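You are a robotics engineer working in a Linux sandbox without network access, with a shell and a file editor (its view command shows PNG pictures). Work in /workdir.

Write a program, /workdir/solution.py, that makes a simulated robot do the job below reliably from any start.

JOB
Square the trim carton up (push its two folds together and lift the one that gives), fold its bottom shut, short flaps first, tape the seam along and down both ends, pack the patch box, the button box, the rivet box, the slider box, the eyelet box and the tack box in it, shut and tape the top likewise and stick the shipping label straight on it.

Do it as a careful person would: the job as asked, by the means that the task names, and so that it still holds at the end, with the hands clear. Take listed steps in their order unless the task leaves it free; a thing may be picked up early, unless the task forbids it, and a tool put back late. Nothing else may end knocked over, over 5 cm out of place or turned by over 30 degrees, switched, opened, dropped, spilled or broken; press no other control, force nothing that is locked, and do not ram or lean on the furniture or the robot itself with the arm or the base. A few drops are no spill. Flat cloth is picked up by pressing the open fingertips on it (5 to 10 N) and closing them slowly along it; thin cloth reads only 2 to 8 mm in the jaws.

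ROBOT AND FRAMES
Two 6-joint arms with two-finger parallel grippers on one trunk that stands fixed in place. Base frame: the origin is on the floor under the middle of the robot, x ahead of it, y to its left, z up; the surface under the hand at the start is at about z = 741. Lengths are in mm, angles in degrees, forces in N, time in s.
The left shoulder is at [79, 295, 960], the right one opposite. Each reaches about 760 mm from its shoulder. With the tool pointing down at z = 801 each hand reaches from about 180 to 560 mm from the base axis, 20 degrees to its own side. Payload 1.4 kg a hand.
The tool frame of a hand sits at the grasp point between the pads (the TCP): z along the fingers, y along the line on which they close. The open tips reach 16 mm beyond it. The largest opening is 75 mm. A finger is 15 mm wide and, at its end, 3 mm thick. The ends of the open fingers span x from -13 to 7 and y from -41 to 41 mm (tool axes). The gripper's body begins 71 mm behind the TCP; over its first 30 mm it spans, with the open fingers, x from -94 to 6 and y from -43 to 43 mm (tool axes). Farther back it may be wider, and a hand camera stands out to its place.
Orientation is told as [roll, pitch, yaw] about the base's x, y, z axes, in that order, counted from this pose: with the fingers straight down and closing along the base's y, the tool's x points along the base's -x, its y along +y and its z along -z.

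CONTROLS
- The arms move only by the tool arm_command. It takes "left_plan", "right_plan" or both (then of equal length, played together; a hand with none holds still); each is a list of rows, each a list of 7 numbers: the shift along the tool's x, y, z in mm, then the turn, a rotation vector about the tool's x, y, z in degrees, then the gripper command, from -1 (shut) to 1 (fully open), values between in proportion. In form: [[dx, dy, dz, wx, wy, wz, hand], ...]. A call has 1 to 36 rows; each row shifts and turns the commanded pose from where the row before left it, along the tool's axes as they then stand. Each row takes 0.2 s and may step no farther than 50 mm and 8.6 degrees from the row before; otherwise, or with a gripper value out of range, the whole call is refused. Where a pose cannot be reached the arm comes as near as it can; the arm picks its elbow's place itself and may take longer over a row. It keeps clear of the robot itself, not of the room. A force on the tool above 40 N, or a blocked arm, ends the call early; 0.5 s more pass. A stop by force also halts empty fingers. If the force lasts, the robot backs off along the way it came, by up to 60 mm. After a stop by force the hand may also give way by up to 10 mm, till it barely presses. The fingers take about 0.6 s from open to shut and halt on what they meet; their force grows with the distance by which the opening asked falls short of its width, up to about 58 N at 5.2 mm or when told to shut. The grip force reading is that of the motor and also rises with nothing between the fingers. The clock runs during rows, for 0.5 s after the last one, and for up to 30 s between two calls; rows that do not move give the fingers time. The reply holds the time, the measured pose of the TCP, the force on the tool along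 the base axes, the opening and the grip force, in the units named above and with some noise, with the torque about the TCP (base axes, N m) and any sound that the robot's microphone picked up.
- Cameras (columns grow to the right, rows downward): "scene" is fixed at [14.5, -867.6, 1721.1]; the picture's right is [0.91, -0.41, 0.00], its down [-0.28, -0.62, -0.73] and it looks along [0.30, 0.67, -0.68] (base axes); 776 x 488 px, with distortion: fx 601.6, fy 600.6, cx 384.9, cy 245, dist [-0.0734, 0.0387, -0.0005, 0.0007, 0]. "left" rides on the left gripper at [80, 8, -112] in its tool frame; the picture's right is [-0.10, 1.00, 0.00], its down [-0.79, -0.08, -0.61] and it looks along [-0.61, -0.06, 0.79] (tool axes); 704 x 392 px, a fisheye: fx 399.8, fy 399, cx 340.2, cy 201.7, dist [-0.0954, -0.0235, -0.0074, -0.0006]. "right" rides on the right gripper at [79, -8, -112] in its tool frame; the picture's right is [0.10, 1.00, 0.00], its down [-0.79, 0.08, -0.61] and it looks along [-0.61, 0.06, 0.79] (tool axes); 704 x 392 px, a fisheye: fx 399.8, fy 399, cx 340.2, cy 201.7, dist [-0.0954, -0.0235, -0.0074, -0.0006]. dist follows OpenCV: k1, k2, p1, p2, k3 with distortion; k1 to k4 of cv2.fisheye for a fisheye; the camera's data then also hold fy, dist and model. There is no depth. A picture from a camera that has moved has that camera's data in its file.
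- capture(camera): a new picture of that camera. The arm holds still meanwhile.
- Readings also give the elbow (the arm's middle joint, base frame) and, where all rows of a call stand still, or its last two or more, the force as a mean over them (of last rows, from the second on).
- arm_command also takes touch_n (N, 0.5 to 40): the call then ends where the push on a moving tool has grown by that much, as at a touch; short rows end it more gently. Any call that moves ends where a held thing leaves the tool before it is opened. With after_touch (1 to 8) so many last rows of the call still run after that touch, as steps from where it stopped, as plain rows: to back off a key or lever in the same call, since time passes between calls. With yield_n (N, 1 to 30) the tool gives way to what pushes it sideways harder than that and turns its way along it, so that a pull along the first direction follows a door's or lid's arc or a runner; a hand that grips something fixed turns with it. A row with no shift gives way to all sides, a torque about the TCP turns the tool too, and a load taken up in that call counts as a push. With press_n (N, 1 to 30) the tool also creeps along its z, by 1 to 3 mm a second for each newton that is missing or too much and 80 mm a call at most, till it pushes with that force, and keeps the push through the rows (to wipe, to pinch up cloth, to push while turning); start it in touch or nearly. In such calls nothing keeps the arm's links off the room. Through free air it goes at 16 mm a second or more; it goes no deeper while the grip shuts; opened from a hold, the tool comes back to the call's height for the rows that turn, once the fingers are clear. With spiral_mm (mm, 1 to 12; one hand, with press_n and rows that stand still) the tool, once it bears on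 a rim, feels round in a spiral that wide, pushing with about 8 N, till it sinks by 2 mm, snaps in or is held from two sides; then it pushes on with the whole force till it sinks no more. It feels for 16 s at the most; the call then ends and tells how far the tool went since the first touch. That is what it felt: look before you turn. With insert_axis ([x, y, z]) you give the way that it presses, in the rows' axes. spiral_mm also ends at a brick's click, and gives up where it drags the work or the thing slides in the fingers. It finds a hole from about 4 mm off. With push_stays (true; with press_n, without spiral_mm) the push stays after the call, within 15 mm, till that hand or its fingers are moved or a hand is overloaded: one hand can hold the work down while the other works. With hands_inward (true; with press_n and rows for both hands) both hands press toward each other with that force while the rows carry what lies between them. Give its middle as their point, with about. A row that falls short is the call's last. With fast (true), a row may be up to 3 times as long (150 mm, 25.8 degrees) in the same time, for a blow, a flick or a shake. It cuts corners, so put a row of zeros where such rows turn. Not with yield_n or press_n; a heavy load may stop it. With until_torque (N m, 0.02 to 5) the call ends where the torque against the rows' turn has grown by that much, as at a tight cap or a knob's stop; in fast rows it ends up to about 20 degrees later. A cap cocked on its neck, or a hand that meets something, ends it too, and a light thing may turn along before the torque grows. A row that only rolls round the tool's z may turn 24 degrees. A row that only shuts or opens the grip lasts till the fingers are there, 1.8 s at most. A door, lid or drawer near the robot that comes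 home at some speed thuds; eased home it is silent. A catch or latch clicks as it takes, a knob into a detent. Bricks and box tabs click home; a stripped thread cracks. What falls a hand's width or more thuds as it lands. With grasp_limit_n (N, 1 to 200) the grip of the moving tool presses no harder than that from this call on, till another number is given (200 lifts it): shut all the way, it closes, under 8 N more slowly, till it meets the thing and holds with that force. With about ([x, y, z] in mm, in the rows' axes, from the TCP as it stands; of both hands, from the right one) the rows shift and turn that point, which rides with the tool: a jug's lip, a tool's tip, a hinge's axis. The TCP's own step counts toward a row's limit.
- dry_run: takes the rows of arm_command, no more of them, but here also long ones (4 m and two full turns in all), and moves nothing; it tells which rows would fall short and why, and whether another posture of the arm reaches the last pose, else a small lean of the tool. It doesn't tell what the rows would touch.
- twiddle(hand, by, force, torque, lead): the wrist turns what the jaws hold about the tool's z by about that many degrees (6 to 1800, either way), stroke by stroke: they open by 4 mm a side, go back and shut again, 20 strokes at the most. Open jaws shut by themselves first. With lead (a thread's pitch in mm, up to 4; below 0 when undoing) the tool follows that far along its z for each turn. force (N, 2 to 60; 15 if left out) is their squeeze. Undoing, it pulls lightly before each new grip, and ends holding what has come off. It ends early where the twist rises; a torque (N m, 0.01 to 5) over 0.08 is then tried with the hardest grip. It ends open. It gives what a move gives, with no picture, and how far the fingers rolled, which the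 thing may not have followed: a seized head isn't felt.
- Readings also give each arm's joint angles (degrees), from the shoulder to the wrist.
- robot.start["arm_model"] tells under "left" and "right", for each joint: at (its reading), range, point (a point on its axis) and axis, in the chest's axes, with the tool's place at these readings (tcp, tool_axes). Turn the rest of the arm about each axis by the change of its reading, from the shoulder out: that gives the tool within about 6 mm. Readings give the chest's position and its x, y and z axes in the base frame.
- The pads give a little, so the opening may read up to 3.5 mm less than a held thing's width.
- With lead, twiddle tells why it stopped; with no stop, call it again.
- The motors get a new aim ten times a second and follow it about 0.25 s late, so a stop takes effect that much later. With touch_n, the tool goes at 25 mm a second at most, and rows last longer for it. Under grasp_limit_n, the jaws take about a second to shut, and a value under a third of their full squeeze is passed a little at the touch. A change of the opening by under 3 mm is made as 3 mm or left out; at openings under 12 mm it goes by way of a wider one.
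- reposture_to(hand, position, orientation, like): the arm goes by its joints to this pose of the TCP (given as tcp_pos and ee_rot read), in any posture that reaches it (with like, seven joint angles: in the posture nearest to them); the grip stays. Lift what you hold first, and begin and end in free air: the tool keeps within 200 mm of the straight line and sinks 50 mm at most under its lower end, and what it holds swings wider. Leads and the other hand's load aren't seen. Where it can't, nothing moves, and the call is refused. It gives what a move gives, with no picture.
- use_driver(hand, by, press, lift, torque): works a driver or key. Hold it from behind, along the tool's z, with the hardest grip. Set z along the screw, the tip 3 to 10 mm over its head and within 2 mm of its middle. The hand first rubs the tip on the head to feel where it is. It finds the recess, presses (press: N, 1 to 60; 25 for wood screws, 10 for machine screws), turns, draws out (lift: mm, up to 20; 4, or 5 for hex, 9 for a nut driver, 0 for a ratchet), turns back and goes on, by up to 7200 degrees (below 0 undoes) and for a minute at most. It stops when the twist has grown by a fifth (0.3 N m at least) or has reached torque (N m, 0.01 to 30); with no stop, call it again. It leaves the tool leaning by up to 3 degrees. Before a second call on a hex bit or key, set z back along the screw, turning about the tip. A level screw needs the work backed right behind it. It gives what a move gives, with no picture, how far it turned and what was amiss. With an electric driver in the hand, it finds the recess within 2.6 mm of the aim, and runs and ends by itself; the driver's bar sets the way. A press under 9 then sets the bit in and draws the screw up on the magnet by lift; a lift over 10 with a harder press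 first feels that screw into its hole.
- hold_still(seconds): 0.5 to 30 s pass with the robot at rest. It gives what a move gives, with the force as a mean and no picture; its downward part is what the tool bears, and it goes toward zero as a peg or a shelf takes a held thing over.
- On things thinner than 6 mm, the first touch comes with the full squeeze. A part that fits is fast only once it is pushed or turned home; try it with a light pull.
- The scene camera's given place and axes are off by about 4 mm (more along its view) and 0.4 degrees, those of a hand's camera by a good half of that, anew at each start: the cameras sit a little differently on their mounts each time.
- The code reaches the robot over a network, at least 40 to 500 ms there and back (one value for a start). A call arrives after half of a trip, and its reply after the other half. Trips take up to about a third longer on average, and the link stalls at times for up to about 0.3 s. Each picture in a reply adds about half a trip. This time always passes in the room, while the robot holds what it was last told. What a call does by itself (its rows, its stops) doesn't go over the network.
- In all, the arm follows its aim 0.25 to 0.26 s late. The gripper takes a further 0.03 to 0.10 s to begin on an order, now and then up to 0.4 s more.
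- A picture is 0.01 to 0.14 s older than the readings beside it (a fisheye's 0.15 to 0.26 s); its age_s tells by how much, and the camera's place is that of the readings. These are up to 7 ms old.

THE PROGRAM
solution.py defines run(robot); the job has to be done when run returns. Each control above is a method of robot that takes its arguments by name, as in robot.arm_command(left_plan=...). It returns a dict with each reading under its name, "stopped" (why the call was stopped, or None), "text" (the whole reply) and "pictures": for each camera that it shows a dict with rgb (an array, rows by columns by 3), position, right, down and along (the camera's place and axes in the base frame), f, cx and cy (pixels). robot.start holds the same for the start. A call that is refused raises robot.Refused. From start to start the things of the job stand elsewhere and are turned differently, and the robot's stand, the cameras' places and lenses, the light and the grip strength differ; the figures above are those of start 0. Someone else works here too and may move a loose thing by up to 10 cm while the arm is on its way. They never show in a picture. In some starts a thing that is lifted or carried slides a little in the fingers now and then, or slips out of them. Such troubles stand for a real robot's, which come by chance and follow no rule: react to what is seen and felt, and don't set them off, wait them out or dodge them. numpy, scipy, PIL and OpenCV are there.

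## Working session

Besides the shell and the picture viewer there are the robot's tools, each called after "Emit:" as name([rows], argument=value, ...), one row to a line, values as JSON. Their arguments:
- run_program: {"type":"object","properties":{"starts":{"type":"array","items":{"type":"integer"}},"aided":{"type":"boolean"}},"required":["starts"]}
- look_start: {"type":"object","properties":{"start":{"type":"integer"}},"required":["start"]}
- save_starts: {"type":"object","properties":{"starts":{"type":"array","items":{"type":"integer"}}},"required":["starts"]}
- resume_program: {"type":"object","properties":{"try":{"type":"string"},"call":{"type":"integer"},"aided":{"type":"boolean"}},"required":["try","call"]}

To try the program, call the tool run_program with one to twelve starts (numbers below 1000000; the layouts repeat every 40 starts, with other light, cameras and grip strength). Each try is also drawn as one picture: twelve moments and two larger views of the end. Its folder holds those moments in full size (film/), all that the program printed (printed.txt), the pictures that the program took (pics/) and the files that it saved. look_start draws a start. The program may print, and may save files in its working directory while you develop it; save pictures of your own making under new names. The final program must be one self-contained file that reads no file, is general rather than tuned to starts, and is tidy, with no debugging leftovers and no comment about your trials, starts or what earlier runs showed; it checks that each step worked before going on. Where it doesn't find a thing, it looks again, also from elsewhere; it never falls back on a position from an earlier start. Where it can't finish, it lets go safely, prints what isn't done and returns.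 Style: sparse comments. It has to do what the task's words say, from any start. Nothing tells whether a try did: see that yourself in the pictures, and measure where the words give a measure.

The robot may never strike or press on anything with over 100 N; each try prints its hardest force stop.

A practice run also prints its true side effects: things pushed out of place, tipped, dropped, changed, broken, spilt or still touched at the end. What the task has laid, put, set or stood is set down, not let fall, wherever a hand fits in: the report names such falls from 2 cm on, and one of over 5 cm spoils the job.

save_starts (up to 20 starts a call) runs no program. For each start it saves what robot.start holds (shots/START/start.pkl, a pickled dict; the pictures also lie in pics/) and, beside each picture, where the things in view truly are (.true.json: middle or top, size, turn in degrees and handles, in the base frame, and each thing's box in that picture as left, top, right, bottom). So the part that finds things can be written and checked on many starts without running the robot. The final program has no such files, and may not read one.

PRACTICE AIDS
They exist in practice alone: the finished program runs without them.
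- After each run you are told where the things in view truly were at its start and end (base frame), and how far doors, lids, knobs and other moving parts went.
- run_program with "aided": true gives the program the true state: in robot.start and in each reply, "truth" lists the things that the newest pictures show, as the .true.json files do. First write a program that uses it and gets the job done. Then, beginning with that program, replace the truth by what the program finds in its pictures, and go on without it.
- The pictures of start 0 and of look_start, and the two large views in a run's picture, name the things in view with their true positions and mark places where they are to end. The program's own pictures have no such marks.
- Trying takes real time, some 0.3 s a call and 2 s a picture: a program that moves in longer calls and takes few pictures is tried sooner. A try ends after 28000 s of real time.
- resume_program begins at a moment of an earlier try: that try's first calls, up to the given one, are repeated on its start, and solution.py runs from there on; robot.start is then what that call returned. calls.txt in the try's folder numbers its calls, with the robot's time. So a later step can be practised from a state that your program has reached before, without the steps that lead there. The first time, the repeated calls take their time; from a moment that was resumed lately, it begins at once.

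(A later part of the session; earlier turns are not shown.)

```bash
cd /workdir; sed -i 's/KNOWN = ("stopped",/KNOWN = ("taken","stopped",/' devlib.py; cat h1.py > t1.py; cat >> t1.py <<'E'
def run(robot):
    a = mkarms(robot); r = a.robot
    C = stand(386,-49,55,flaps=(90,90,90,90,0,0,0,0)); expect(a, C)
    T = Taper(a, C, gun_grip(20))
    T.to(112,12,52,0,-6); T.to(112,12,65,0,-6); T.to(118,12,68,0,-5)
    for b in (20,45,70,90):
        T.to(122+12*sin(b), 12*cos(b)-1, 68, -4*sin(b)*sin(b), -4*cos(b))
    shot(a,C)
    T.to(134,-20,68,-4,0); T.to(134,-38,68,-4,0); T.to(134,-55,68,-4,0)
    shot(a,C)
    T.to(150,-60,68,0,0); T.to(165,-40,60,0,0); T.to(165,50,30,0,0)
    a.shift("left", EZ*80)
    a.travel(right=(V(330,-450,950), a.cmd["right"][1]), speed=0.7)
    a.jaws("left", 1); m = C.R[:,0]
    a.travel(left=look_pose(a,"left",C.centre+m*122, C.centre+m*250+V(70,60,160))); shot(a,C,"left")
E
python3 mk.py t1.py 43 184
```

```text
after call 200 Traceback (most recent call last):
  File "/workdir/mk.py", line 66, in <module>
    m = Mock(); M["run"](m); print("mock ok, %.0f s (cpu %.0f)" % (m.t, time.time() - t0))
                ~~~~~~~~^^^
  File "/workdir/solution.py", line 770, in run
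    a.travel(right=(V(330,-450,950), a.cmd["right"][1]), speed=0.7)
    ~~~~~~~~^^^^^^^^^^^^^^^^^^^^^^^^^^^^^^^^^^^^^^^^^^^^^^^^^^^^^^^
  File "/workdir/solution.py", line 385, in travel
    raise Failed("a pose is out of reach")
Failed: a pose is out of reach

! #185 r:load-carton1=-10 r:load-carton4=-1 r:load-carton5=-6 r:load-carton6=-2
! #186 r:load-carton1=-9 r:load-carton4=0 r:load-carton5=-5 r:load-carton6=-1
! #187 r:load-carton1=-3 r:load-carton4=4 r:load-carton5=0 r:load-carton6=4
! #188 r:load-carton1=0 r:load-carton4=4 r:load-carton5=1 r:load-carton6=4
! #189 r:load-carton1=-1 r:load-carton4=-2 r:load-carton5=-1 r:load-carton6=-2
! #190 r:load-carton1=8 r:load-carton4=2 r:load-carton5=6 r:load-carton6=3
! #193 r:load-carton4=-5 r:load-carton5=-2 r:load-carton6=-4
! #194 r:load-carton1=4 r:load-carton4=-11 r:load-carton5=-12 r:load-carton6=-12
! #195 r:load-carton1=2 r:load-carton4=1 r:load-carton5=-3 r:load-carton6=0
! #197 r:load-carton1=-12 cam/load=20
```

```bash
cd /workdir; sed -i 's|a.travel(right=(V(330,-450,950), a.cmd\["right"\]\[1\]), speed=0.7)|O, G = r.mem["gun"]; P = on_gun(O, G, gun_grip(20)); a.travel(right=(P[0]+EZ*100, P[1]), speed=0.7)|' t1.py; python3 mk.py t1.py 43 184 | head -3
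```

```text
mock ok, 42 s (cpu 1)
! #185 r:load-carton1=-10 r:load-carton4=-1 r:load-carton5=-6 r:load-carton6=-2
! #186 r:load-carton1=-9 r:load-carton4=0 r:load-carton5=-5 r:load-carton6=-1
```

Emit:
resume_program(try="043_start7", call=184, aided=true)

```text
start 7: the program ran to its end; ended at 317 s after 21 calls; force stops 0; side effects: tc gun is still touched; picture: runs/045_start7/film.png
truly, at the start (base frame, mm): trim carton middle [406.0, -35.0, 743.0], turned -93.0 degrees; patch box middle [633.0, 15.0, 759.0], turned -124.0 degrees; trim carton inside top [361.0, -33.0, 829.0], turned -93.0 degrees; button box middle [359.0, 185.0, 757.0], turned 148.0 degrees; rivet box middle [633.0, 206.0, 755.0], turned -108.0 degrees; slider box middle [594.0, 301.0, 755.0], turned -48.0 degrees; eyelet box middle [635.0, -131.0, 754.0], turned 81.0 degrees; tack box middle [361.0, 346.0, 754.0], turned 72.0 degrees; shipping label middle [516.0, -414.0, 815.0], turned -85.0 degrees; trim carton front bottom flap middle [312.0, -30.0, 743.0], turned to 0.0 degrees (shut 90.0, open 0.0); trim carton left bottom flap middle [318.0, 5.0, 750.0], turned to 0.0 degrees (shut 90.0, open 0.0); trim carton left wall middle [408.0, 1.0, 750.0], turned to 2.0 degrees (shut 90.0, open 0.0); trim carton back bottom flap middle [305.0, -200.0, 753.0], turned to 0.0 degrees (shut 90.0, open 0.0); trim carton back wall middle [398.0, -204.0, 753.0], turned to 178.0 degrees (shut 90.0, open 0.0); trim carton right bottom flap middle [307.0, -235.0, 746.0], turned to -0.0 degrees (shut 90.0, open 0.0); trim carton right wall middle [397.0, -240.0, 746.0], turned to 2.0 degrees (shut 90.0, open 0.0)
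truly, at the end (base frame, mm): trim carton middle [336.0, -86.0, 877.0], turned -36.0 degrees; patch box middle [633.0, 15.0, 759.0], turned -124.0 degrees; trim carton inside top [386.0, -15.0, 922.0], turned -36.0 degrees; button box middle [358.0, 188.0, 757.0], turned 149.0 degrees; rivet box middle [633.0, 206.0, 755.0], turned -108.0 degrees; slider box middle [594.0, 301.0, 755.0], turned -48.0 degrees; eyelet box middle [635.0, -131.0, 754.0], turned 81.0 degrees; tack box middle [361.0, 346.0, 754.0], turned 72.0 degrees; shipping label middle [516.0, -414.0, 815.0], turned -85.0 degrees; trim carton left wall middle [290.0, 54.0, 877.0], turned to 87.8 degrees (shut 90.0, open 0.0); red tape gun middle [349.0, -376.0, 917.0], turned -172.0 degrees; trim carton left bottom flap middle [324.0, 28.0, 924.0], turned to 90.0 degrees (shut 90.0, open 0.0); trim carton left top flap middle [290.0, 54.0, 788.0], turned to -0.5 degrees (shut 90.0, open 0.0); trim carton front bottom flap middle [361.0, -51.0, 928.0], turned to 90.3 degrees (shut 90.0, open 0.0); trim carton back bottom flap middle [417.0, 16.0, 928.0], turned to 90.2 degrees (shut 90.0, open 0.0); trim carton back wall middle [442.0, 52.0, 877.0], turned to 92.2 degrees (shut 90.0, open 0.0)
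truly, parts that move: trim carton front bottom flap turns from 90 (shut) to 0 (open) degrees: 0 at the start, 0 to 90.3 on the way, 90.3 at the end; trim carton left bottom flap turns from 90 (shut) to 0 (open) degrees: 0 at the start, 0 to 90.1 on the way, 90 at the end; trim carton left wall turns from 90 (shut) to 0 (open) degrees: 2 at the start, 2 to 87.8 on the way, 87.8 at the end; trim carton back bottom flap turns from 90 (shut) to 0 (open) degrees: 0 at the start, 0 to 90.2 on the way, 90.2 at the end; trim carton back wall turns from 90 (shut) to 0 (open) degrees: 178 at the start, 92.2 to 178 on the way, 92.2 at the end; trim carton right bottom flap turns from 90 (shut) to 0 (open) degrees: -0 at the start, -0 to 90.4 on the way, 90 at the end; trim carton right wall turns from 90 (shut) to 0 (open) degrees: 2 at the start, 2 to 2 on the way, 2 at the end; trim carton back top flap turns from 90 (shut) to 0 (open) degrees: -0.6 at the start, -0.6 to -0.6 on the way, -0.6 at the end
```

```bash
cd /workdir; ./last.sh; python3 vw.py 45 3 2.2 "[130,90,370,330]" "-3,-2,-1"; python3 - <<'E'
import cv2,glob
m=cv2.imread('/workdir/tmp/m.png'); f=sorted(glob.glob('/workdir/runs/045*/pics/*left.png'))[-1]
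i=cv2.imread(f); i=cv2.resize(i,None,fx=530/392,fy=530/392)
import numpy as np
cv2.imwrite('/workdir/tmp/m.png',np.hstack([m[:530,:1060],i[:530]]))
E
```

```text
/workdir/runs/045_start7
#185 (112, 12, 52) at 115,-4,13 phi 50 roll -1 F -1,0,-5 w 21.8 L -2,1,-16
  KEY #186 the right forearm leant on something, up to 12 N 
#186 (112, 12, 65) at 107,-7,12 phi 55 roll -3 F 5,4,3 w 21.8 L -2,1,-16
  KEY #187 the right forearm leant on something, up to 9 N 
#187 (118, 12, 68) at 102,-7,10 phi 54 roll -3 F 9,8,9 w 21.8 L -2,1,-16
  KEY #188 the right forearm leant on something, up to 9 N 
#188 (126.10424171990803, 10.276311449430901, 68) at 99,-7,10 phi 54 roll -3 F 13,12,13 w 21.8 L -2,1,-16
  KEY #189 the right forearm leant on something, up to 9 N 
#189 (130.48528137423858, 7.485281374238571, 68) at 99,-7,9 phi 54 roll -3 F 14,15,15 w 21.8 L -2,1,-16
  KEY #190 the right forearm leant on something, up to 8 N 
#190 (133.2763114494309, 3.1042417199080257, 68) at 99,-8,8 phi 53 roll -3 F 14,17,17 w 21.8 L -2,1,-16
  KEY #191 the right forearm leant on something, up to 8 N 
#191 (134.0, -0.9999999999999992, 68) at 98,-9,8 phi 53 roll -4 F 15,19,19 w 21.8 L -2,1,-16
      #192 C 385,-49,877 yaw 55 e3 0,0,100 shear 88 flaps 90,90,90,90 | 0,0,0,0 e2
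  KEY #193 the right forearm leant on something, up to 8 N 
#193 (134, -20, 68) at 96,-8,9 phi 53 roll -3 F 16,20,18 w 21.8 L -2,1,-16
  KEY #194 the right forearm leant on something, up to 8 N 
#194 (134, -38, 68) at 93,-8,10 phi 53 roll -3 F 16,20,17 w 21.8 L -2,1,-16
  KEY #195 the right forearm leant on something, up to 8 N 
#195 (134, -55, 68) at 91,-7,11 phi 53 roll -3 F 17,21,16 w 21.8 L -2,1,-16
      #196 C 385,-49,877 yaw 55 e3 0,0,100 shear 88 flaps 90,90,90,90 | 0,0,0,0 e2
  KEY #197 the right forearm leant on something, up to 8 N 
#197 (150, -60, 68) at 79,-5,13 phi 54 roll -3 F 27,28,20 w 21.8 L -2,1,-16
  KEY #198 the right forearm leant on something, up to 8 N 
#198 (165, -40, 60) at 99,3,-1 phi 47 roll 0 F 25,31,28 w 21.8 L -2,0,-16
#199 (165, 50, 30) at 37,14,78 phi 14 roll 1 F -1,9,12 w 21.8 L -2,0,-16
  KEY #201 heard snap
  TEXT #201 heard: snap
      #205 C 389,-17,877 yaw 55 e3 0,0,100 shear 88 flaps 90,90,90,90 | 0,0,0,0 e2
```

View /workdir/tmp/m.png

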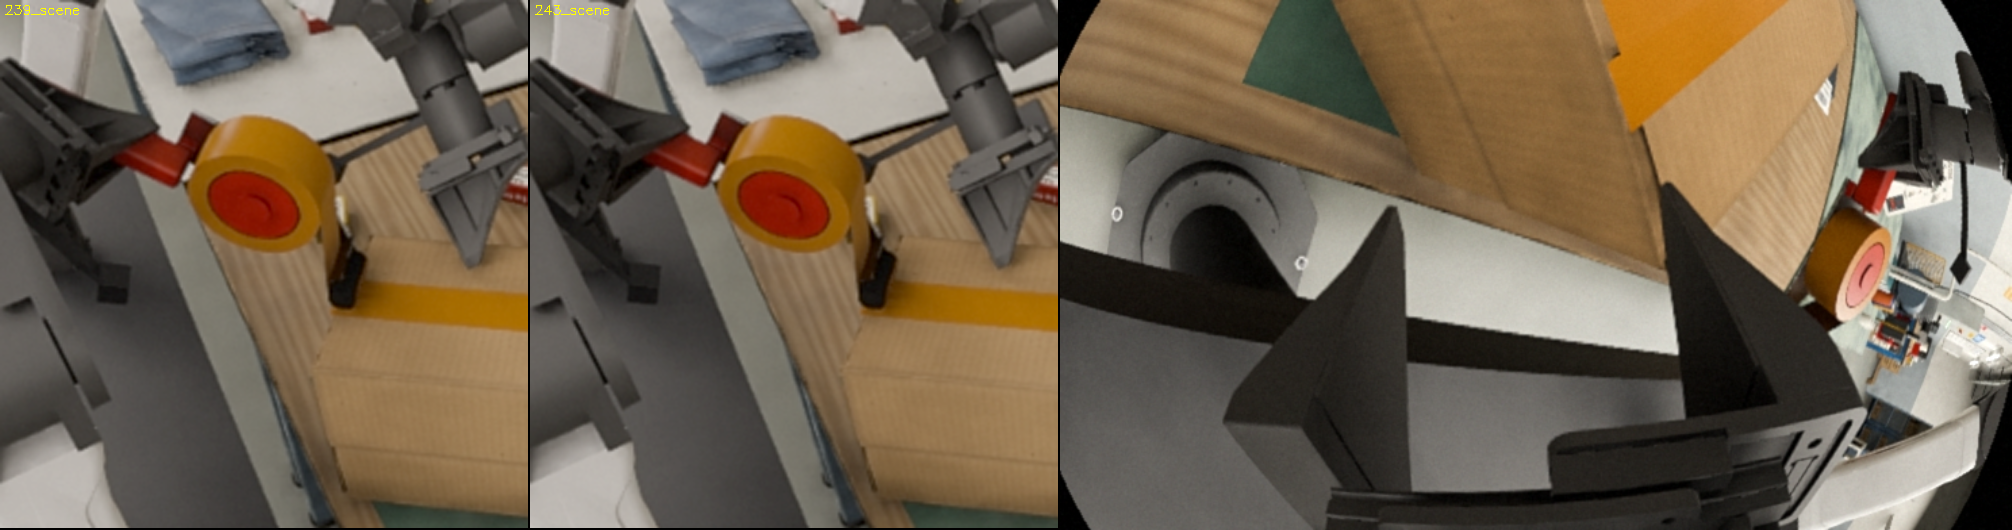

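View /workdir/tmp/film.png

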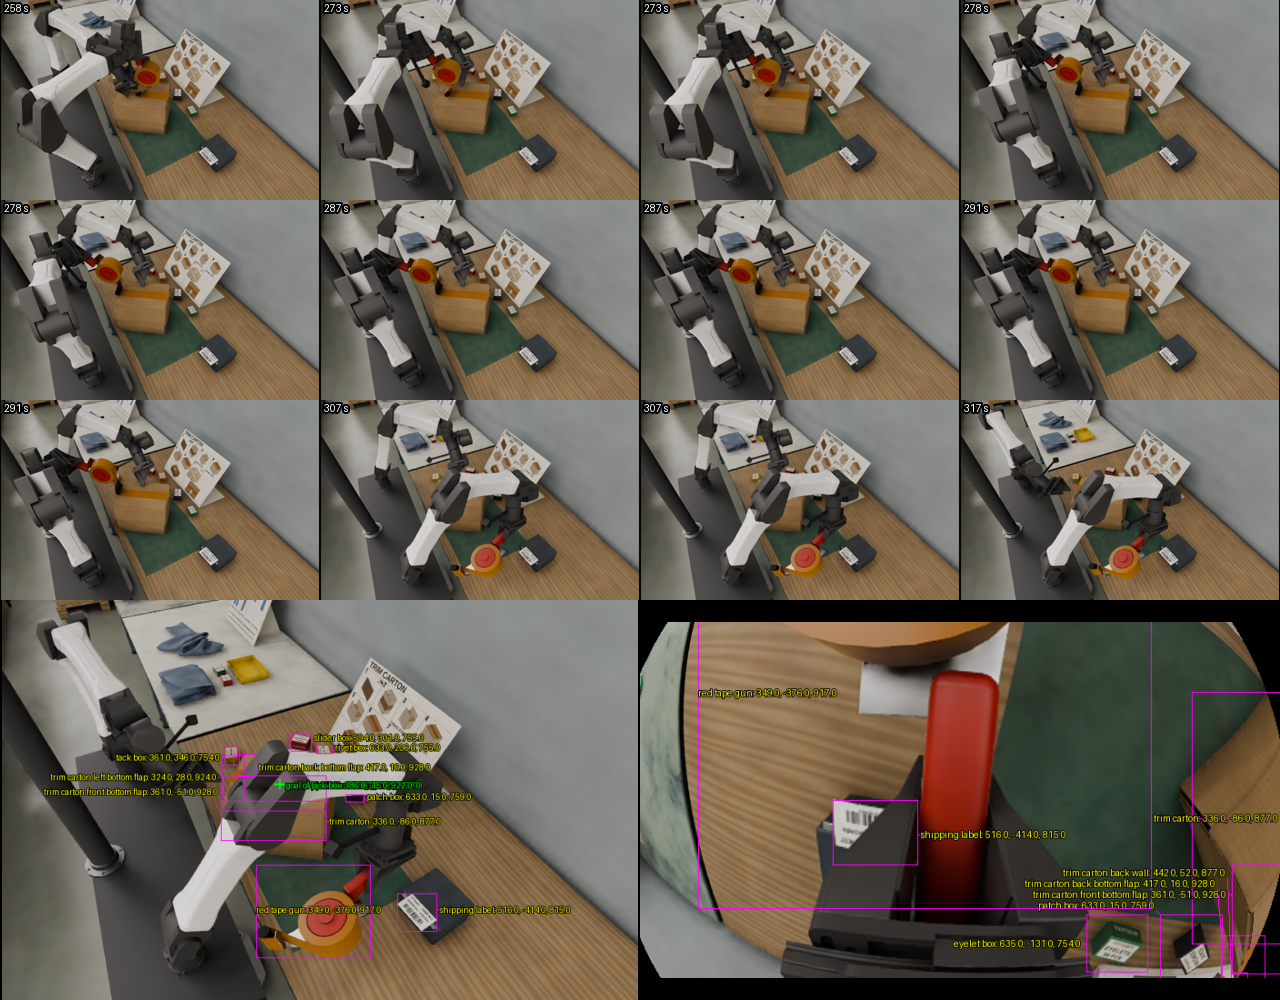

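```bash
cd /workdir; cat > k17.py <<'E'
from dev2 import *
ims=[]
for s in (7,0,3,12,5,9):
    c=load(f'shots/{s}/pics/000_scene.png')
    im=c.rgb.copy()
    im=(255*(im/255.)**.6).astype(np.uint8)
    for z in (790,900,1000,1100,1200):
        t=np.radians(np.arange(0,360,20)); P=np.c_[-85+35*np.cos(t),35*np.sin(t),np.full(len(t),z)]
        for u in c.project(P): cv2.circle(im,tuple(int(x) for x in u),1,(255,0,0),-1)
    ims.append(im[:,:400])
save('tmp/m.png',ims,3)
a=arms(7)
import json
for x in map(json.loads,open('runs/045_start7/state.txt')):
    if x['n'] in (185,186,189,195,197):
        q=np.array(x['last']['right_joint angles'])[Kin.J]; print(x['n'],q,a.kin['right'].chain(q)[2][2:])
E
python3 k17.py
```

```text
185 [ 92.1  -2.9 115.7  -2.1 140.1 -38.1] [[  59.7 -293.3 1223.6]
 [  50.6  -44.4 1184. ]
 [  47.6   38.8 1194.8]
 [  74.4   47.  1149.8]]
186 [ 95.    1.4 118.4 -12.8 145.4 -45. ] [[  57.7 -273.6 1223.8]
 [  36.5  -32.1 1154.2]
 [  29.4   49.9 1170.4]
 [  57.7   60.  1126.7]]
189 [ 95.    1.4 118.4 -12.8 145.4 -45. ] [[  57.7 -273.6 1223.8]
 [  36.5  -32.1 1154.2]
 [  29.4   49.9 1170.4]
 [  57.7   60.  1126.7]]
195 [ 95.    1.4 118.4 -12.8 145.4 -45. ] [[  57.7 -273.6 1223.8]
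 [  36.5  -32.1 1154.2]
 [  29.4   49.9 1170.4]
 [  57.7   60.  1126.7]]
197 [ 95.    1.4 118.4 -12.8 145.4 -45. ] [[  57.7 -273.6 1223.8]
 [  36.5  -32.1 1154.2]
 [  29.4   49.9 1170.4]
 [  57.7   60.  1126.7]]
```

View /workdir/tmp/m.png

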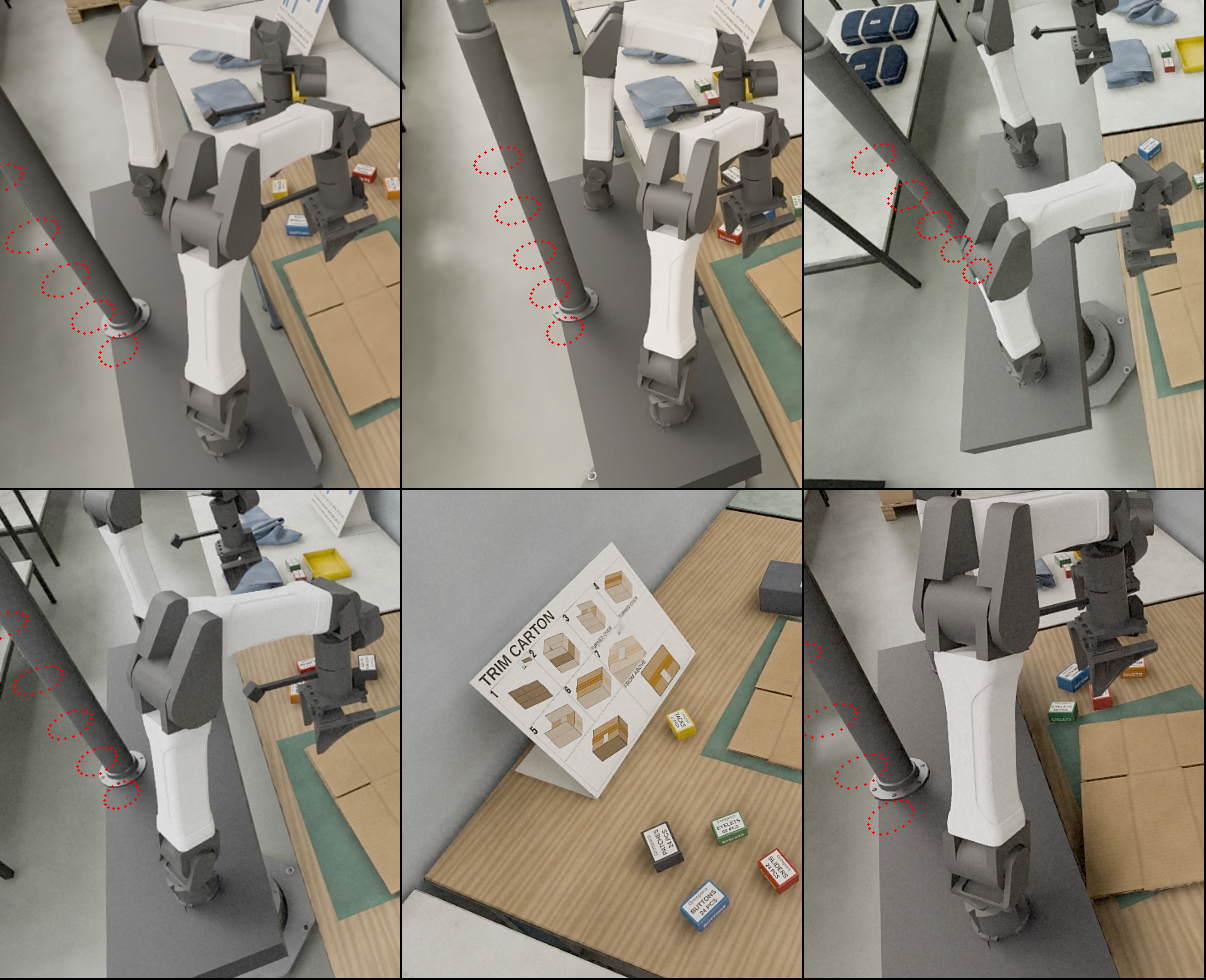

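```bash
cd /workdir; cat > k17.py <<'E'
from dev2 import *
U={7:(126,318),0:(173,305),12:(122,280),9:(96,288)}
for s,u in U.items():
    c=load(f'shots/{s}/pics/000_scene.png'); d=c.rays(np.array([u],float))[0]
    P=c.p+d*(-c.p[1]/d[1]); print(s,P, 'mm/px',norm(P-c.p)/c.f[0])
c=load('shots/0/pics/000_scene.png')
for u in ((55,35),(94,35),(122,195),(150,188)):
    d=c.rays(np.array([u],float))[0]; print(c.p+d*(-c.p[1]/d[1]))
E
python3 k17.py
```

```text
7 [-41.5   0.  867. ] mm/px 2.0693513572163837
0 [-50.2  -0.  850.6] mm/px 2.04575349450589
12 [-56.4   0.  859.1] mm/px 2.2422977627766474
9 [-43.2   0.  864.6] mm/px 1.7941946362096057
[ -77.4    0.  1398.2]
[ -30.5    0.  1389.2]
[ -67.1    0.  1126.6]
[ -22.2    0.  1126.6]
```

```bash
cd /workdir; cat > k17.py <<'E'
from dev2 import *
c=load('shots/3/pics/000_scene.png'); c0=load('shots/0/pics/000_scene.png'); c7=load('shots/7/pics/000_scene.png'); c12=load('shots/12/pics/000_scene.png')
obs=[(c,(0,-1),(158,449)),(c,(1,-1),(283,421)),(c,(0,1),(176,136)),(c,(1,1),(258,124)),(c0,(0,1),(120,181)),(c0,(1,-1),(357,453)),(c7,(0,1),(90,190)),(c12,(0,1),(108,157)),(c12,(1,-1),(281,434))]
def res(x): return np.concatenate([k.project(V(x[i],s*x[2],x[3]))-u for k,(i,s),u in obs])
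r=least_squares(res,[-100,150,400,800]); print(r.x,r.fun)
E
python3 k17.py
```

```text
[-77.  165.1 426.2 863.2] [-6.1 -1.7 -3.5 -0.7 -2.8 -2.8 -2.5 -4.1 11.4  1.4  1.4 -6.4 -2.4  4.6  2.8  3.2  3.1  7.8]
```

```bash
cd /workdir; python3 - <<'E'
import re
s=open('src/b_arms.py').read()
s=s.replace('''block((700, 0, TABLE - 100), (560, 1500, 100)), block((25, 0, 690), (135, 400, 100)),
                               block((860, 0, 860), (140, 900, 160))]}''','''block((700, 0, TABLE - 100), (560, 1500, 100)), block((42, 0, 765), (123, 430, 100)),
                               block((860, 0, 860), (140, 900, 160)), block((-48, 0, 1200), (45, 45, 400))]}''')
open('src/b_arms.py','w').write(s)
s=open('devlib.py').read()
s=s.replace('''a.error, a.weight, a.load, a.room = r.mem["_arms"]''','''
            fixed = a.room["fixed"]; a.error, a.weight, a.load, a.room = r.mem["_arms"]; a.room["fixed"] = fixed''').replace('in r.mem: \n','in r.mem:\n')
open('devlib.py','w').write(s)
E
cat > k16.py <<'E'
from dev2 import *
exec(open('h1.py').read())
a=arms(7); a.grip['right']=-.4
def seq(s,poses):
    k=a.kin[s]
    q0=a.solve(s,*poses[0][:2])
    if q0 is None: return []
    out=[]; q=q0
    for P in poses:
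        q,miss=k.ik(P[0],P[1],q)
        out.append((k.margin(q) if miss<1 else -99, q))
    return out
for al in (10,20,30):
  g=gun_grip(al); a.load['right']=gun_spheres(g)[:5]
  for c in [(385,-60),(420,-60),(450,-60),(400,-120),(440,-120)]:
   o='%d %s:'%(al,c)
   for yaw in (35,45,55,65):
    o+='  | %d'%yaw
    for z in (877,796):
      C=stand(*c,yaw,z); m=C.R[:,0]; top=C.centre+EZ*52
      P=[gun_hand(g,top+m*d+EZ*h,m,f) for d,h,f in [(-145,-50,-3),(-145,12,0),(0,12,15),(110,12,45),(136,0,62),(136,-55,62)]]
      r=seq('right',P)
      o+=' %3d/%3d'%((min(x[0] for x in r),min(a.clearance({'left':REST,'right':x[1]},['right']) for x in r)) if r else (-99,0))
   print(o)
E
python3 k16.py
```

```text
10 (385, -60):  | 35  21/  1  21/ -6  | 45  26/-34  26/-34  | 55  31/-42  17/-42  | 65  23/-42   7/-42
10 (420, -60):  | 35  25/ 29  25/ -5  | 45  31/-34  25/-34  | 55  32/-42  15/-42  | 65  21/-16   5/-16
10 (450, -60):  | 35  29/ 45  29/ 13  | 45  35/ -8  24/ -8  | 55  32/-22  14/-22  | 65  21/  3   4/ -5
10 (400, -120):  | 35  23/-21  23/-21  | 45  28/-42  18/-42  | 55  24/-30   8/-30  | 65  11/ -4 -99/ -7
10 (440, -120):  | 35  29/  9  26/  5  | 45  32/-19  16/-19  | 55  23/ -6   6/ -6  | 65   9/ 30 -99/ -8
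20 (385, -60):  | 35  14/  2  14/  4  | 45  18/-19  18/-19  | 55  23/-42  23/-42  | 65  27/-42  26/-42
20 (420, -60):  | 35  18/ 17  18/  4  | 45  23/  1  23/  1  | 55  28/-42  28/-42  | 65  26/-42  24/-42
20 (450, -60):  | 35  21/ 37  21/  8  | 45  27/  6  27/  4  | 55  33/-39  32/-39  | 65 -99/-21  21/-21
20 (400, -120):  | 35  16/ 14  16/  4  | 45  20/-42  20/-42  | 55  23/-42  23/-42  | 65  20/-23  11/-23
20 (440, -120):  | 35  21/ 29  21/  5  | 45  25/-30  25/-30  | 55  30/-38  25/-38  | 65 -99/  4   9/  4
30 (385, -60):  | 35  11/ -8  11/ -2  | 45  14/-16  14/-16  | 55  17/-38  17/-38  | 65 -99/-42  20/-42
30 (420, -60):  | 35  13/ 13  13/ 10  | 45  17/ 15  17/ 16  | 55  18/-38  21/-38  | 65 -99/  0  25/-42
30 (450, -60):  | 35  15/ 20  15/ 16  | 45  20/ 35  20/ 16  | 55 -99/-38  25/-38  | 65 -99/  0 -99/-42
30 (400, -120):  | 35  12/ 22  12/ 16  | 45  14/-19  14/-19  | 55  17/-42  17/-42  | 65 -99/-35  20/-35
30 (440, -120):  | 35  15/ 53  15/ 16  | 45  19/-18  19/-18  | 55 -99/-42  23/-42  | 65 -99/  0 -99/-17
```

```bash
cd /workdir; cat h1.py > t1.py; cat >> t1.py <<'E'
def run(robot):
    a = mkarms(robot); r = a.robot
    C = stand(386,-49,55,flaps=(90,90,90,90,0,0,0,0)); expect(a, C)
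    T = Taper(a, C, gun_grip(20))
    T.to(112,12,46,0,-7)
    for b in (15,35,60,85):
        T.to(122+12*sin(b), 12*cos(b)-1, 48, -6*sin(b), -6*cos(b))
    T.to(134,-12,48,-7,0); T.to(134,-22,48,-7,0); T.to(134,-32,48,-7,0)
    shot(a,C)
    T.to(134,-32,46,0,0); T.to(150,-30,42,0,0); T.to(160,10,35,0,0); T.to(160,70,25,0,0);  T.to(160,150,15,0,0)
    a.shift("left", EZ*80); a.room["fixed"].pop()
    O, G = r.mem["gun"]; P = on_gun(O, G, gun_grip(20)); a.travel(right=(P[0]+EZ*100, P[1]), speed=0.7)
    a.jaws("left", 1); m = C.R[:,0]
    a.travel(left=look_pose(a,"left",C.centre+m*122, C.centre+m*250+V(70,60,160))); shot(a,C,"left")
E
python3 mk.py t1.py 43 184 | grep -v load-carton; cat > lastpic.sh <<'E'
#!/bin/bash
d=$(ls -d /workdir/runs/* | tail -1); cat $d/log.txt; n=$(basename $d | cut -d_ -f1); python3 /workdir/vw.py $n "$@"
E
chmod +x lastpic.sh
```

```text
mock ok, 40 s (cpu 1)
! #189 r:wrist-fixed3=-40
! #190 r:wrist-fixed3=-33
! #196 r:wrist-fixed3=-40
! #197 r:wrist-fixed3=-26
```

Emit:
resume_program(try="043_start7", call=184, aided=true)

```text
start 7: the program ran to its end; ended at 320 s after 20 calls; force stops 0; side effects: tc gun is still touched; picture: runs/046_start7/film.png
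truly, at the start (base frame, mm): trim carton middle [406.0, -35.0, 743.0], turned -93.0 degrees; patch box middle [633.0, 15.0, 759.0], turned -124.0 degrees; trim carton inside top [361.0, -33.0, 829.0], turned -93.0 degrees; button box middle [359.0, 185.0, 757.0], turned 148.0 degrees; rivet box middle [633.0, 206.0, 755.0], turned -108.0 degrees; slider box middle [594.0, 301.0, 755.0], turned -48.0 degrees; eyelet box middle [635.0, -131.0, 754.0], turned 81.0 degrees; tack box middle [361.0, 346.0, 754.0], turned 72.0 degrees; shipping label middle [516.0, -414.0, 815.0], turned -85.0 degrees; trim carton front bottom flap middle [312.0, -30.0, 743.0], turned to 0.0 degrees (shut 90.0, open 0.0); trim carton left bottom flap middle [318.0, 5.0, 750.0], turned to 0.0 degrees (shut 90.0, open 0.0); trim carton left wall middle [408.0, 1.0, 750.0], turned to 2.0 degrees (shut 90.0, open 0.0); trim carton back bottom flap middle [305.0, -200.0, 753.0], turned to 0.0 degrees (shut 90.0, open 0.0); trim carton back wall middle [398.0, -204.0, 753.0], turned to 178.0 degrees (shut 90.0, open 0.0); trim carton right bottom flap middle [307.0, -235.0, 746.0], turned to -0.0 degrees (shut 90.0, open 0.0); trim carton right wall middle [397.0, -240.0, 746.0], turned to 2.0 degrees (shut 90.0, open 0.0)
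truly, at the end (base frame, mm): trim carton middle [337.0, -83.0, 877.0], turned -34.0 degrees; patch box middle [633.0, 15.0, 759.0], turned -124.0 degrees; trim carton inside top [386.0, -11.0, 922.0], turned -34.0 degrees; button box middle [358.0, 188.0, 757.0], turned 149.0 degrees; rivet box middle [633.0, 206.0, 755.0], turned -108.0 degrees; slider box middle [594.0, 301.0, 755.0], turned -48.0 degrees; eyelet box middle [635.0, -131.0, 754.0], turned 81.0 degrees; tack box middle [361.0, 346.0, 754.0], turned 72.0 degrees; shipping label middle [516.0, -414.0, 815.0], turned -85.0 degrees; trim carton left wall middle [288.0, 56.0, 877.0], turned to 87.7 degrees (shut 90.0, open 0.0); red tape gun middle [344.0, -465.0, 870.0], turned 61.0 degrees; trim carton left bottom flap middle [323.0, 30.0, 924.0], turned to 90.0 degrees (shut 90.0, open 0.0); trim carton left top flap middle [288.0, 56.0, 788.0], turned to -0.5 degrees (shut 90.0, open 0.0); trim carton front bottom flap middle [362.0, -47.0, 928.0], turned to 90.2 degrees (shut 90.0, open 0.0); trim carton back bottom flap middle [416.0, 21.0, 928.0], turned to 90.2 degrees (shut 90.0, open 0.0); trim carton back wall middle [441.0, 57.0, 877.0], turned to 92.3 degrees (shut 90.0, open 0.0)
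truly, parts that move: trim carton front bottom flap turns from 90 (shut) to 0 (open) degrees: 0 at the start, 0 to 90.3 on the way, 90.2 at the end; trim carton left bottom flap turns from 90 (shut) to 0 (open) degrees: 0 at the start, 0 to 90.1 on the way, 90 at the end; trim carton left wall turns from 90 (shut) to 0 (open) degrees: 2 at the start, 2 to 87.8 on the way, 87.7 at the end; trim carton back bottom flap turns from 90 (shut) to 0 (open) degrees: 0 at the start, 0 to 90.2 on the way, 90.2 at the end; trim carton back wall turns from 90 (shut) to 0 (open) degrees: 178 at the start, 92.2 to 178 on the way, 92.3 at the end; trim carton right bottom flap turns from 90 (shut) to 0 (open) degrees: -0 at the start, -0 to 90.3 on the way, 90 at the end; trim carton right wall turns from 90 (shut) to 0 (open) degrees: 2 at the start, 2 to 2 on the way, 2 at the end; trim carton left top flap turns from 90 (shut) to 0 (open) degrees: -0.5 at the start, -0.5 to -0.5 on the way, -0.5 at the end
```

```bash
cd /workdir; ./lastpic.sh 2 0.8 None "-2,-1"
```

```text
#185 (112, 12, 46) at 116,-2,14 phi 44 roll -1 F -1,-1,-7 w 21.8 L -2,1,-16
#186 (125.10582854123025, 10.59110991546882, 48) at 106,10,13 phi 50 roll 1 F 0,1,-4 w 21.8 L -2,1,-16
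#187 (128.88291723621256, 8.829824531467901, 48) at 95,17,12 phi 53 roll 3 F -1,0,-3 w 21.8 L -2,1,-16
#188 (132.39230484541326, 5.000000000000002, 48) at 81,21,12 phi 56 roll 5 F -1,0,-1 w 21.8 L -2,1,-16
  KEY #189 heard snap
  TEXT #189 heard: snap
#189 (133.95433637710096, 0.04586891297189766, 48) at 70,15,21 phi 58 roll 5 F -1,0,0 w 21.8 L -2,1,-16
#190 (134, -12, 48) at 61,9,21 phi 60 roll 5 F -1,0,-1 w 21.8 L -2,1,-16
#191 (134, -22, 48) at 58,5,14 phi 60 roll 4 F -1,0,-1 w 21.8 L -2,1,-16
#192 (134, -32, 48) at 55,3,12 phi 61 roll 4 F -1,0,-2 w 21.8 L -2,1,-16
      #193 C 385,-49,877 yaw 55 e3 0,0,100 shear 88 flaps 90,90,90,90 | 0,0,0,0 e2
  KEY #194 heard rip
  TEXT #194 heard: rip
#194 (134, -32, 46) at 88,-37,12 phi 54 roll -1 F 2,0,-6 w 21.8 L -2,1,-16
#195 (150, -30, 42) at 145,-32,-16 phi 42 roll -2 F 0,0,-2 w 21.8 L -2,0,-16
#196 (160, 10, 35) at 160,-10,7 phi 35 roll -0 F 0,1,1 w 21.8 L -2,1,-16
  KEY #197 heard snap
  TEXT #197 heard: snap
#197 (160, 70, 25) at 160,-5,68 phi 25 roll -0 F 0,1,0 w 21.8 L -2,1,-16
#198 (160, 150, 15) at 158,1,156 phi 15 roll -1 F 0,-1,-2 w 21.8 L -2,0,-16
      #204 C 389,-13,877 yaw 56 e3 0,0,100 shear 88 flaps 90,90,90,90 | 0,0,0,0 e2
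```

View /workdir/tmp/m.png

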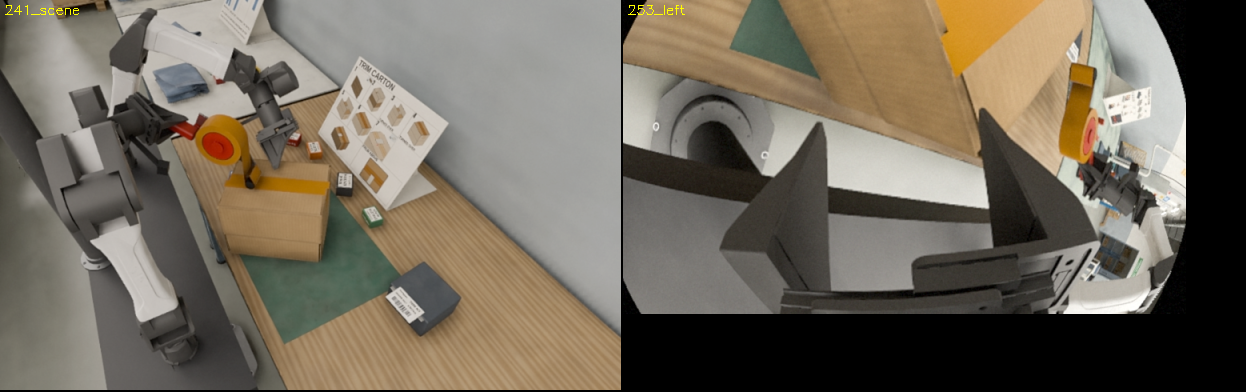

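```bash
cd /workdir; tail -25 runs/043_start7/calls.txt | cut -c1-200; sed -n '/^def run/,$p' runs/043_start7/solution.py; sed -n '/^def run/,$p' runs/042_start7/solution.py
```

```text
182 275.7 s arm_command
183 277.8 s arm_command
184 278.1 s capture
185 279.6 s arm_command
186 280.9 s arm_command
187 281.2 s capture
188 283.0 s arm_command
189 284.6 s arm_command
190 284.9 s capture
191 287.1 s arm_command
192 287.4 s capture
193 289.3 s arm_command
194 289.6 s capture
195 291.6 s arm_command
196 291.9 s capture
197 293.9 s arm_command
198 294.2 s capture
199 296.1 s arm_command
200 297.7 s arm_command
201 298.0 s capture
202 300.7 s arm_command
203 301.0 s capture
204 304.1 s arm_command
205 304.4 s capture
206 304.9 s capture
def run(robot):
    a = mkarms(robot); r = a.robot
    C = stand(385,-49,55,flaps=(90,90,90,90,0,0,0,0)); expect(a, C)
    T = Taper(a, C, gun_grip(20))
    T.to(-10,12,8, fm=1,fz=-9)
    a.go(left=straddle(a,C,60,35,48,0,up=12)[0], step=12); shot(a,C)
    H,w = hinge(C,0)
    side = lambda F,off: pusher(a,"left",H,w,90,34,35,0,F*34,gam=30,off=off)[0]
    a.go(left=[straddle(a,C,50,35,0,0,up=20,n=52)[0], side(0,12), side(16,0)], step=12); shot(a,C)
    for d,f in ((30,15),(65,24),(95,33),(115,40)): T.to(d,12,f, fm=1,fz=-6)
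    shot(a,C)
    T.to(128,9,44, fm=0.5,fz=-3); T.to(135,0,46, fm=-1,fz=-2); shot(a,C)
    T.to(135,-25,46, fm=-3,fz=-1); T.to(135,-52,46, fm=-3,fz=-1); shot(a,C)
    for f in (35,25,15,5):
        T.to(135,-52,f, fm=-3,fz=-1); shot(a,C)
    T.to(150,-70,5); T.to(175,-70,5); shot(a,C); T.to(185,40,15, step=15); shot(a,C)
    a.go(left=side(0,40), step=12); shot(a,C,"scene","left")
def run(robot):
    a = mkarms(robot); r = a.robot
    C = stand(386,-48,55,flaps=(90,90,90,90,0,0,0,0)); expect(a, C)
    T = Taper(a, C, gun_grip(20))
    a.travel(right=T.pose(-175,-45,-3), speed=0.7)
    T.to(-150,-48,-3, free=(0,1,2)); T.to(-145,-48,-3, free=(0,1,2)); shot(a,C)
    T.to(-135,-48,-3, fm=2, free=(1,2)); T.to(-135,-48,-3, fm=5, free=(1,2)); shot(a,C)
    T.to(-135,-25,-3, fm=5,fz=2); T.to(-135,-5,0, fm=4,fz=3); shot(a,C)
    T.to(-131,9,2, fm=4,fz=-1); T.to(-120,12,4, fm=3,fz=-5); T.to(-90,12,6, fm=3,fz=-7); shot(a,C,"scene","left")
    T.to(-50,12,8, fm=3,fz=-8);T.to(-10,12,10, fm=3,fz=-8); shot(a,C,"scene","left")
```

```bash
cd /workdir; cat h1.py > t1.py; cat >> t1.py <<'E'
def run(robot):
    a = mkarms(robot); r = a.robot
    C = stand(386,-49,55,flaps=(90,90,90,90,0,0,0,0)); expect(a, C)
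    T = Taper(a, C, gun_grip(20))
    T.to(122,12,44, fm=0,fz=-5); T.to(128,9,45, fm=0,fz=-3); T.to(133,0,46, fm=0,fz=-2); T.to(134,-6,46, fm=-2,fz=-2)
    T.to(134,-6,46, fm=-6,fz=-2)
    for h in (-14,-22,-30,-38,-46,-54): T.to(134,h,46, fm=-6,fz=-2)
    shot(a,C)
    T.to(134,-54,46,0,0); T.to(150,-54,42,0,0); T.to(165,-54,35,0,0);T.to(180,-54,30,0,0); T.to(175,-10,25,0,0); T.to(160,70,25,0,0);  T.to(160,150,15,0,0)
    a.go(left=pusher(a,"left",*hinge(C,0),90,34,35,0,0,gam=30,off=60)[0]); a.room["fixed"].pop(); shot(a,C)
    O, G = r.mem["gun"]; P = on_gun(O, G, gun_grip(20)); a.travel(right=(P[0]+EZ*100, P[1]), speed=0.7); shot(a,C)
    a.jaws("left", 1); m = C.R[:,0]
    a.travel(left=look_pose(a,"left",C.centre+m*122, C.centre+m*250+V(70,60,160))); shot(a,C,"left")
E
python3 mk.py t1.py 43 184 | grep -v load-carton | grep -v fixed3
```

```text
mock ok, 48 s (cpu 1)
```

Emit:
resume_program(try="043_start7", call=184, aided=true)

```text
start 7: the program ran to its end; ended at 328 s after 27 calls; force stops 0; side effects: tc gun is still touched; picture: runs/047_start7/film.png
truly, at the start (base frame, mm): trim carton middle [406.0, -35.0, 743.0], turned -93.0 degrees; patch box middle [633.0, 15.0, 759.0], turned -124.0 degrees; trim carton inside top [361.0, -33.0, 829.0], turned -93.0 degrees; button box middle [359.0, 185.0, 757.0], turned 148.0 degrees; rivet box middle [633.0, 206.0, 755.0], turned -108.0 degrees; slider box middle [594.0, 301.0, 755.0], turned -48.0 degrees; eyelet box middle [635.0, -131.0, 754.0], turned 81.0 degrees; tack box middle [361.0, 346.0, 754.0], turned 72.0 degrees; shipping label middle [516.0, -414.0, 815.0], turned -85.0 degrees; trim carton front bottom flap middle [312.0, -30.0, 743.0], turned to 0.0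 degrees (shut 90.0, open 0.0); trim carton left bottom flap middle [318.0, 5.0, 750.0], turned to 0.0 degrees (shut 90.0, open 0.0); trim carton left wall middle [408.0, 1.0, 750.0], turned to 2.0 degrees (shut 90.0, open 0.0); trim carton back bottom flap middle [305.0, -200.0, 753.0], turned to 0.0 degrees (shut 90.0, open 0.0); trim carton back wall middle [398.0, -204.0, 753.0], turned to 178.0 degrees (shut 90.0, open 0.0); trim carton right bottom flap middle [307.0, -235.0, 746.0], turned to -0.0 degrees (shut 90.0, open 0.0); trim carton right wall middle [397.0, -240.0, 746.0], turned to 2.0 degrees (shut 90.0, open 0.0)
truly, at the end (base frame, mm): trim carton middle [338.0, -116.0, 877.0], turned -31.0 degrees; patch box middle [633.0, 15.0, 759.0], turned -124.0 degrees; trim carton inside top [383.0, -42.0, 922.0], turned -31.0 degrees; button box middle [358.0, 188.0, 757.0], turned 149.0 degrees; rivet box middle [633.0, 206.0, 755.0], turned -108.0 degrees; slider box middle [594.0, 301.0, 755.0], turned -48.0 degrees; eyelet box middle [635.0, -131.0, 754.0], turned 81.0 degrees; tack box middle [361.0, 346.0, 754.0], turned 72.0 degrees; shipping label middle [516.0, -414.0, 815.0], turned -85.0 degrees; trim carton left wall middle [281.0, 19.0, 877.0], turned to 87.8 degrees (shut 90.0, open 0.0); red tape gun middle [344.0, -464.0, 868.0], turned 61.0 degrees; trim carton left bottom flap middle [317.0, -5.0, 924.0], turned to 90.0 degrees (shut 90.0, open 0.0); trim carton left top flap middle [281.0, 19.0, 788.0], turned to -0.5 degrees (shut 90.0, open 0.0); trim carton front bottom flap middle [361.0, -79.0, 928.0], turned to 90.2 degrees (shut 90.0, open 0.0); trim carton back bottom flap middle [411.0, -8.0, 928.0], turned to 90.2 degrees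 (shut 90.0, open 0.0); trim carton back wall middle [433.0, 30.0, 877.0], turned to 92.2 degrees (shut 90.0, open 0.0)
truly, parts that move: trim carton front bottom flap turns from 90 (shut) to 0 (open) degrees: 0 at the start, 0 to 90.3 on the way, 90.2 at the end; trim carton left bottom flap turns from 90 (shut) to 0 (open) degrees: 0 at the start, 0 to 90.1 on the way, 90 at the end; trim carton left wall turns from 90 (shut) to 0 (open) degrees: 2 at the start, 2 to 87.8 on the way, 87.8 at the end; trim carton back bottom flap turns from 90 (shut) to 0 (open) degrees: 0 at the start, 0 to 90.2 on the way, 90.2 at the end; trim carton back wall turns from 90 (shut) to 0 (open) degrees: 178 at the start, 92.2 to 178 on the way, 92.2 at the end; trim carton right bottom flap turns from 90 (shut) to 0 (open) degrees: -0 at the start, -0 to 90.3 on the way, 90 at the end; trim carton right wall turns from 90 (shut) to 0 (open) degrees: 2 at the start, 2 to 2 on the way, 2 at the end; trim carton left top flap turns from 90 (shut) to 0 (open) degrees: -0.5 at the start, -0.5 to -0.5 on the way, -0.5 at the end
```

```bash
cd /workdir; ./lastpic.sh 2 0.8 None "-4,-1" | grep -v TEXT
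```

```text
#185 (122, 12, 44) at 118,1,13 phi 44 roll -0 F 0,-1,-5 w 21.8 L -2,1,-16
#186 (128, 9, 45) at 119,2,12 phi 45 roll 0 F 1,0,-3 w 21.8 L -2,1,-16
#187 (133, 0, 46) at 133,-5,2 phi 45 roll -1 F 0,0,-2 w 21.8 L -2,1,-16
#188 (134, -6, 46) at 136,-1,-9 phi 45 roll -0 F -2,0,-1 w 21.8 L -2,1,-16
  KEY #189 heard rip
#189 (134, -6, 46) at 125,10,-9 phi 47 roll 1 F -5,0,-1 w 21.8 L 0,0,-15
#190 (134, -14, 46) at 127,7,-14 phi 47 roll 1 F -7,-2,-3 w 21.8 L 0,0,-15
  KEY #191 heard rip
#191 (134, -22, 46) at 127,2,-21 phi 47 roll 1 F -7,-3,-3 w 21.8 L 0,0,-15
#192 (134, -30, 46) at 127,0,-29 phi 47 roll 1 F -7,-2,-3 w 21.8 L 0,0,-15
#193 (134, -38, 46) at 127,0,-37 phi 47 roll 1 F -7,-2,-3 w 21.8 L 0,0,-15
  KEY #194 heard rip
#194 (134, -46, 46) at 128,0,-45 phi 47 roll 1 F -7,-3,-3 w 21.8 L 0,0,-15
#195 (134, -54, 46) at 128,-1,-53 phi 47 roll 1 F -7,-2,-3 w 21.8 L 0,0,-15
      #196 C 395,-54,877 yaw 58 e3 0,0,100 shear 88 flaps 90,90,90,90 | 0,0,0,0 e1
#197 (134, -54, 46) at 131,-10,-53 phi 45 roll -1 F 0,-1,-1 w 21.8 L 0,0,-15
#198 (150, -54, 42) at 144,-5,-55 phi 42 roll -0 F 1,1,1 w 21.8 L 0,0,-15
#199 (165, -54, 35) at 164,-3,-55 phi 35 roll -0 F 0,0,-1 w 21.8 L 0,0,-15
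#200 (180, -54, 30) at 180,-3,-55 phi 30 roll -0 F 0,1,0 w 21.8 L 0,0,-15
#201 (175, -10, 25) at 175,0,-12 phi 25 roll -0 F 0,0,0 w 21.8 L 0,0,-15
  KEY #202 heard snap
#202 (160, 70, 25) at 162,1,74 phi 24 roll -1 F -1,-1,-2 w 21.8 L 0,0,-15
#203 (160, 150, 15) at 157,-1,156 phi 15 roll -1 F 0,-1,-2 w 21.8 L 0,0,-15
      #205 C 385,-43,877 yaw 59 e3 0,0,100 shear 88 flaps 90,90,90,90 | 0,0,0,0 e2
      #208 C 385,-43,877 yaw 59 e3 0,0,100 shear 88 flaps 90,90,90,90 | 0,0,0,0 e2
      #211 C 385,-43,877 yaw 59 e3 0,0,100 shear 88 flaps 90,90,90,90 | 0,0,0,0 e2
```

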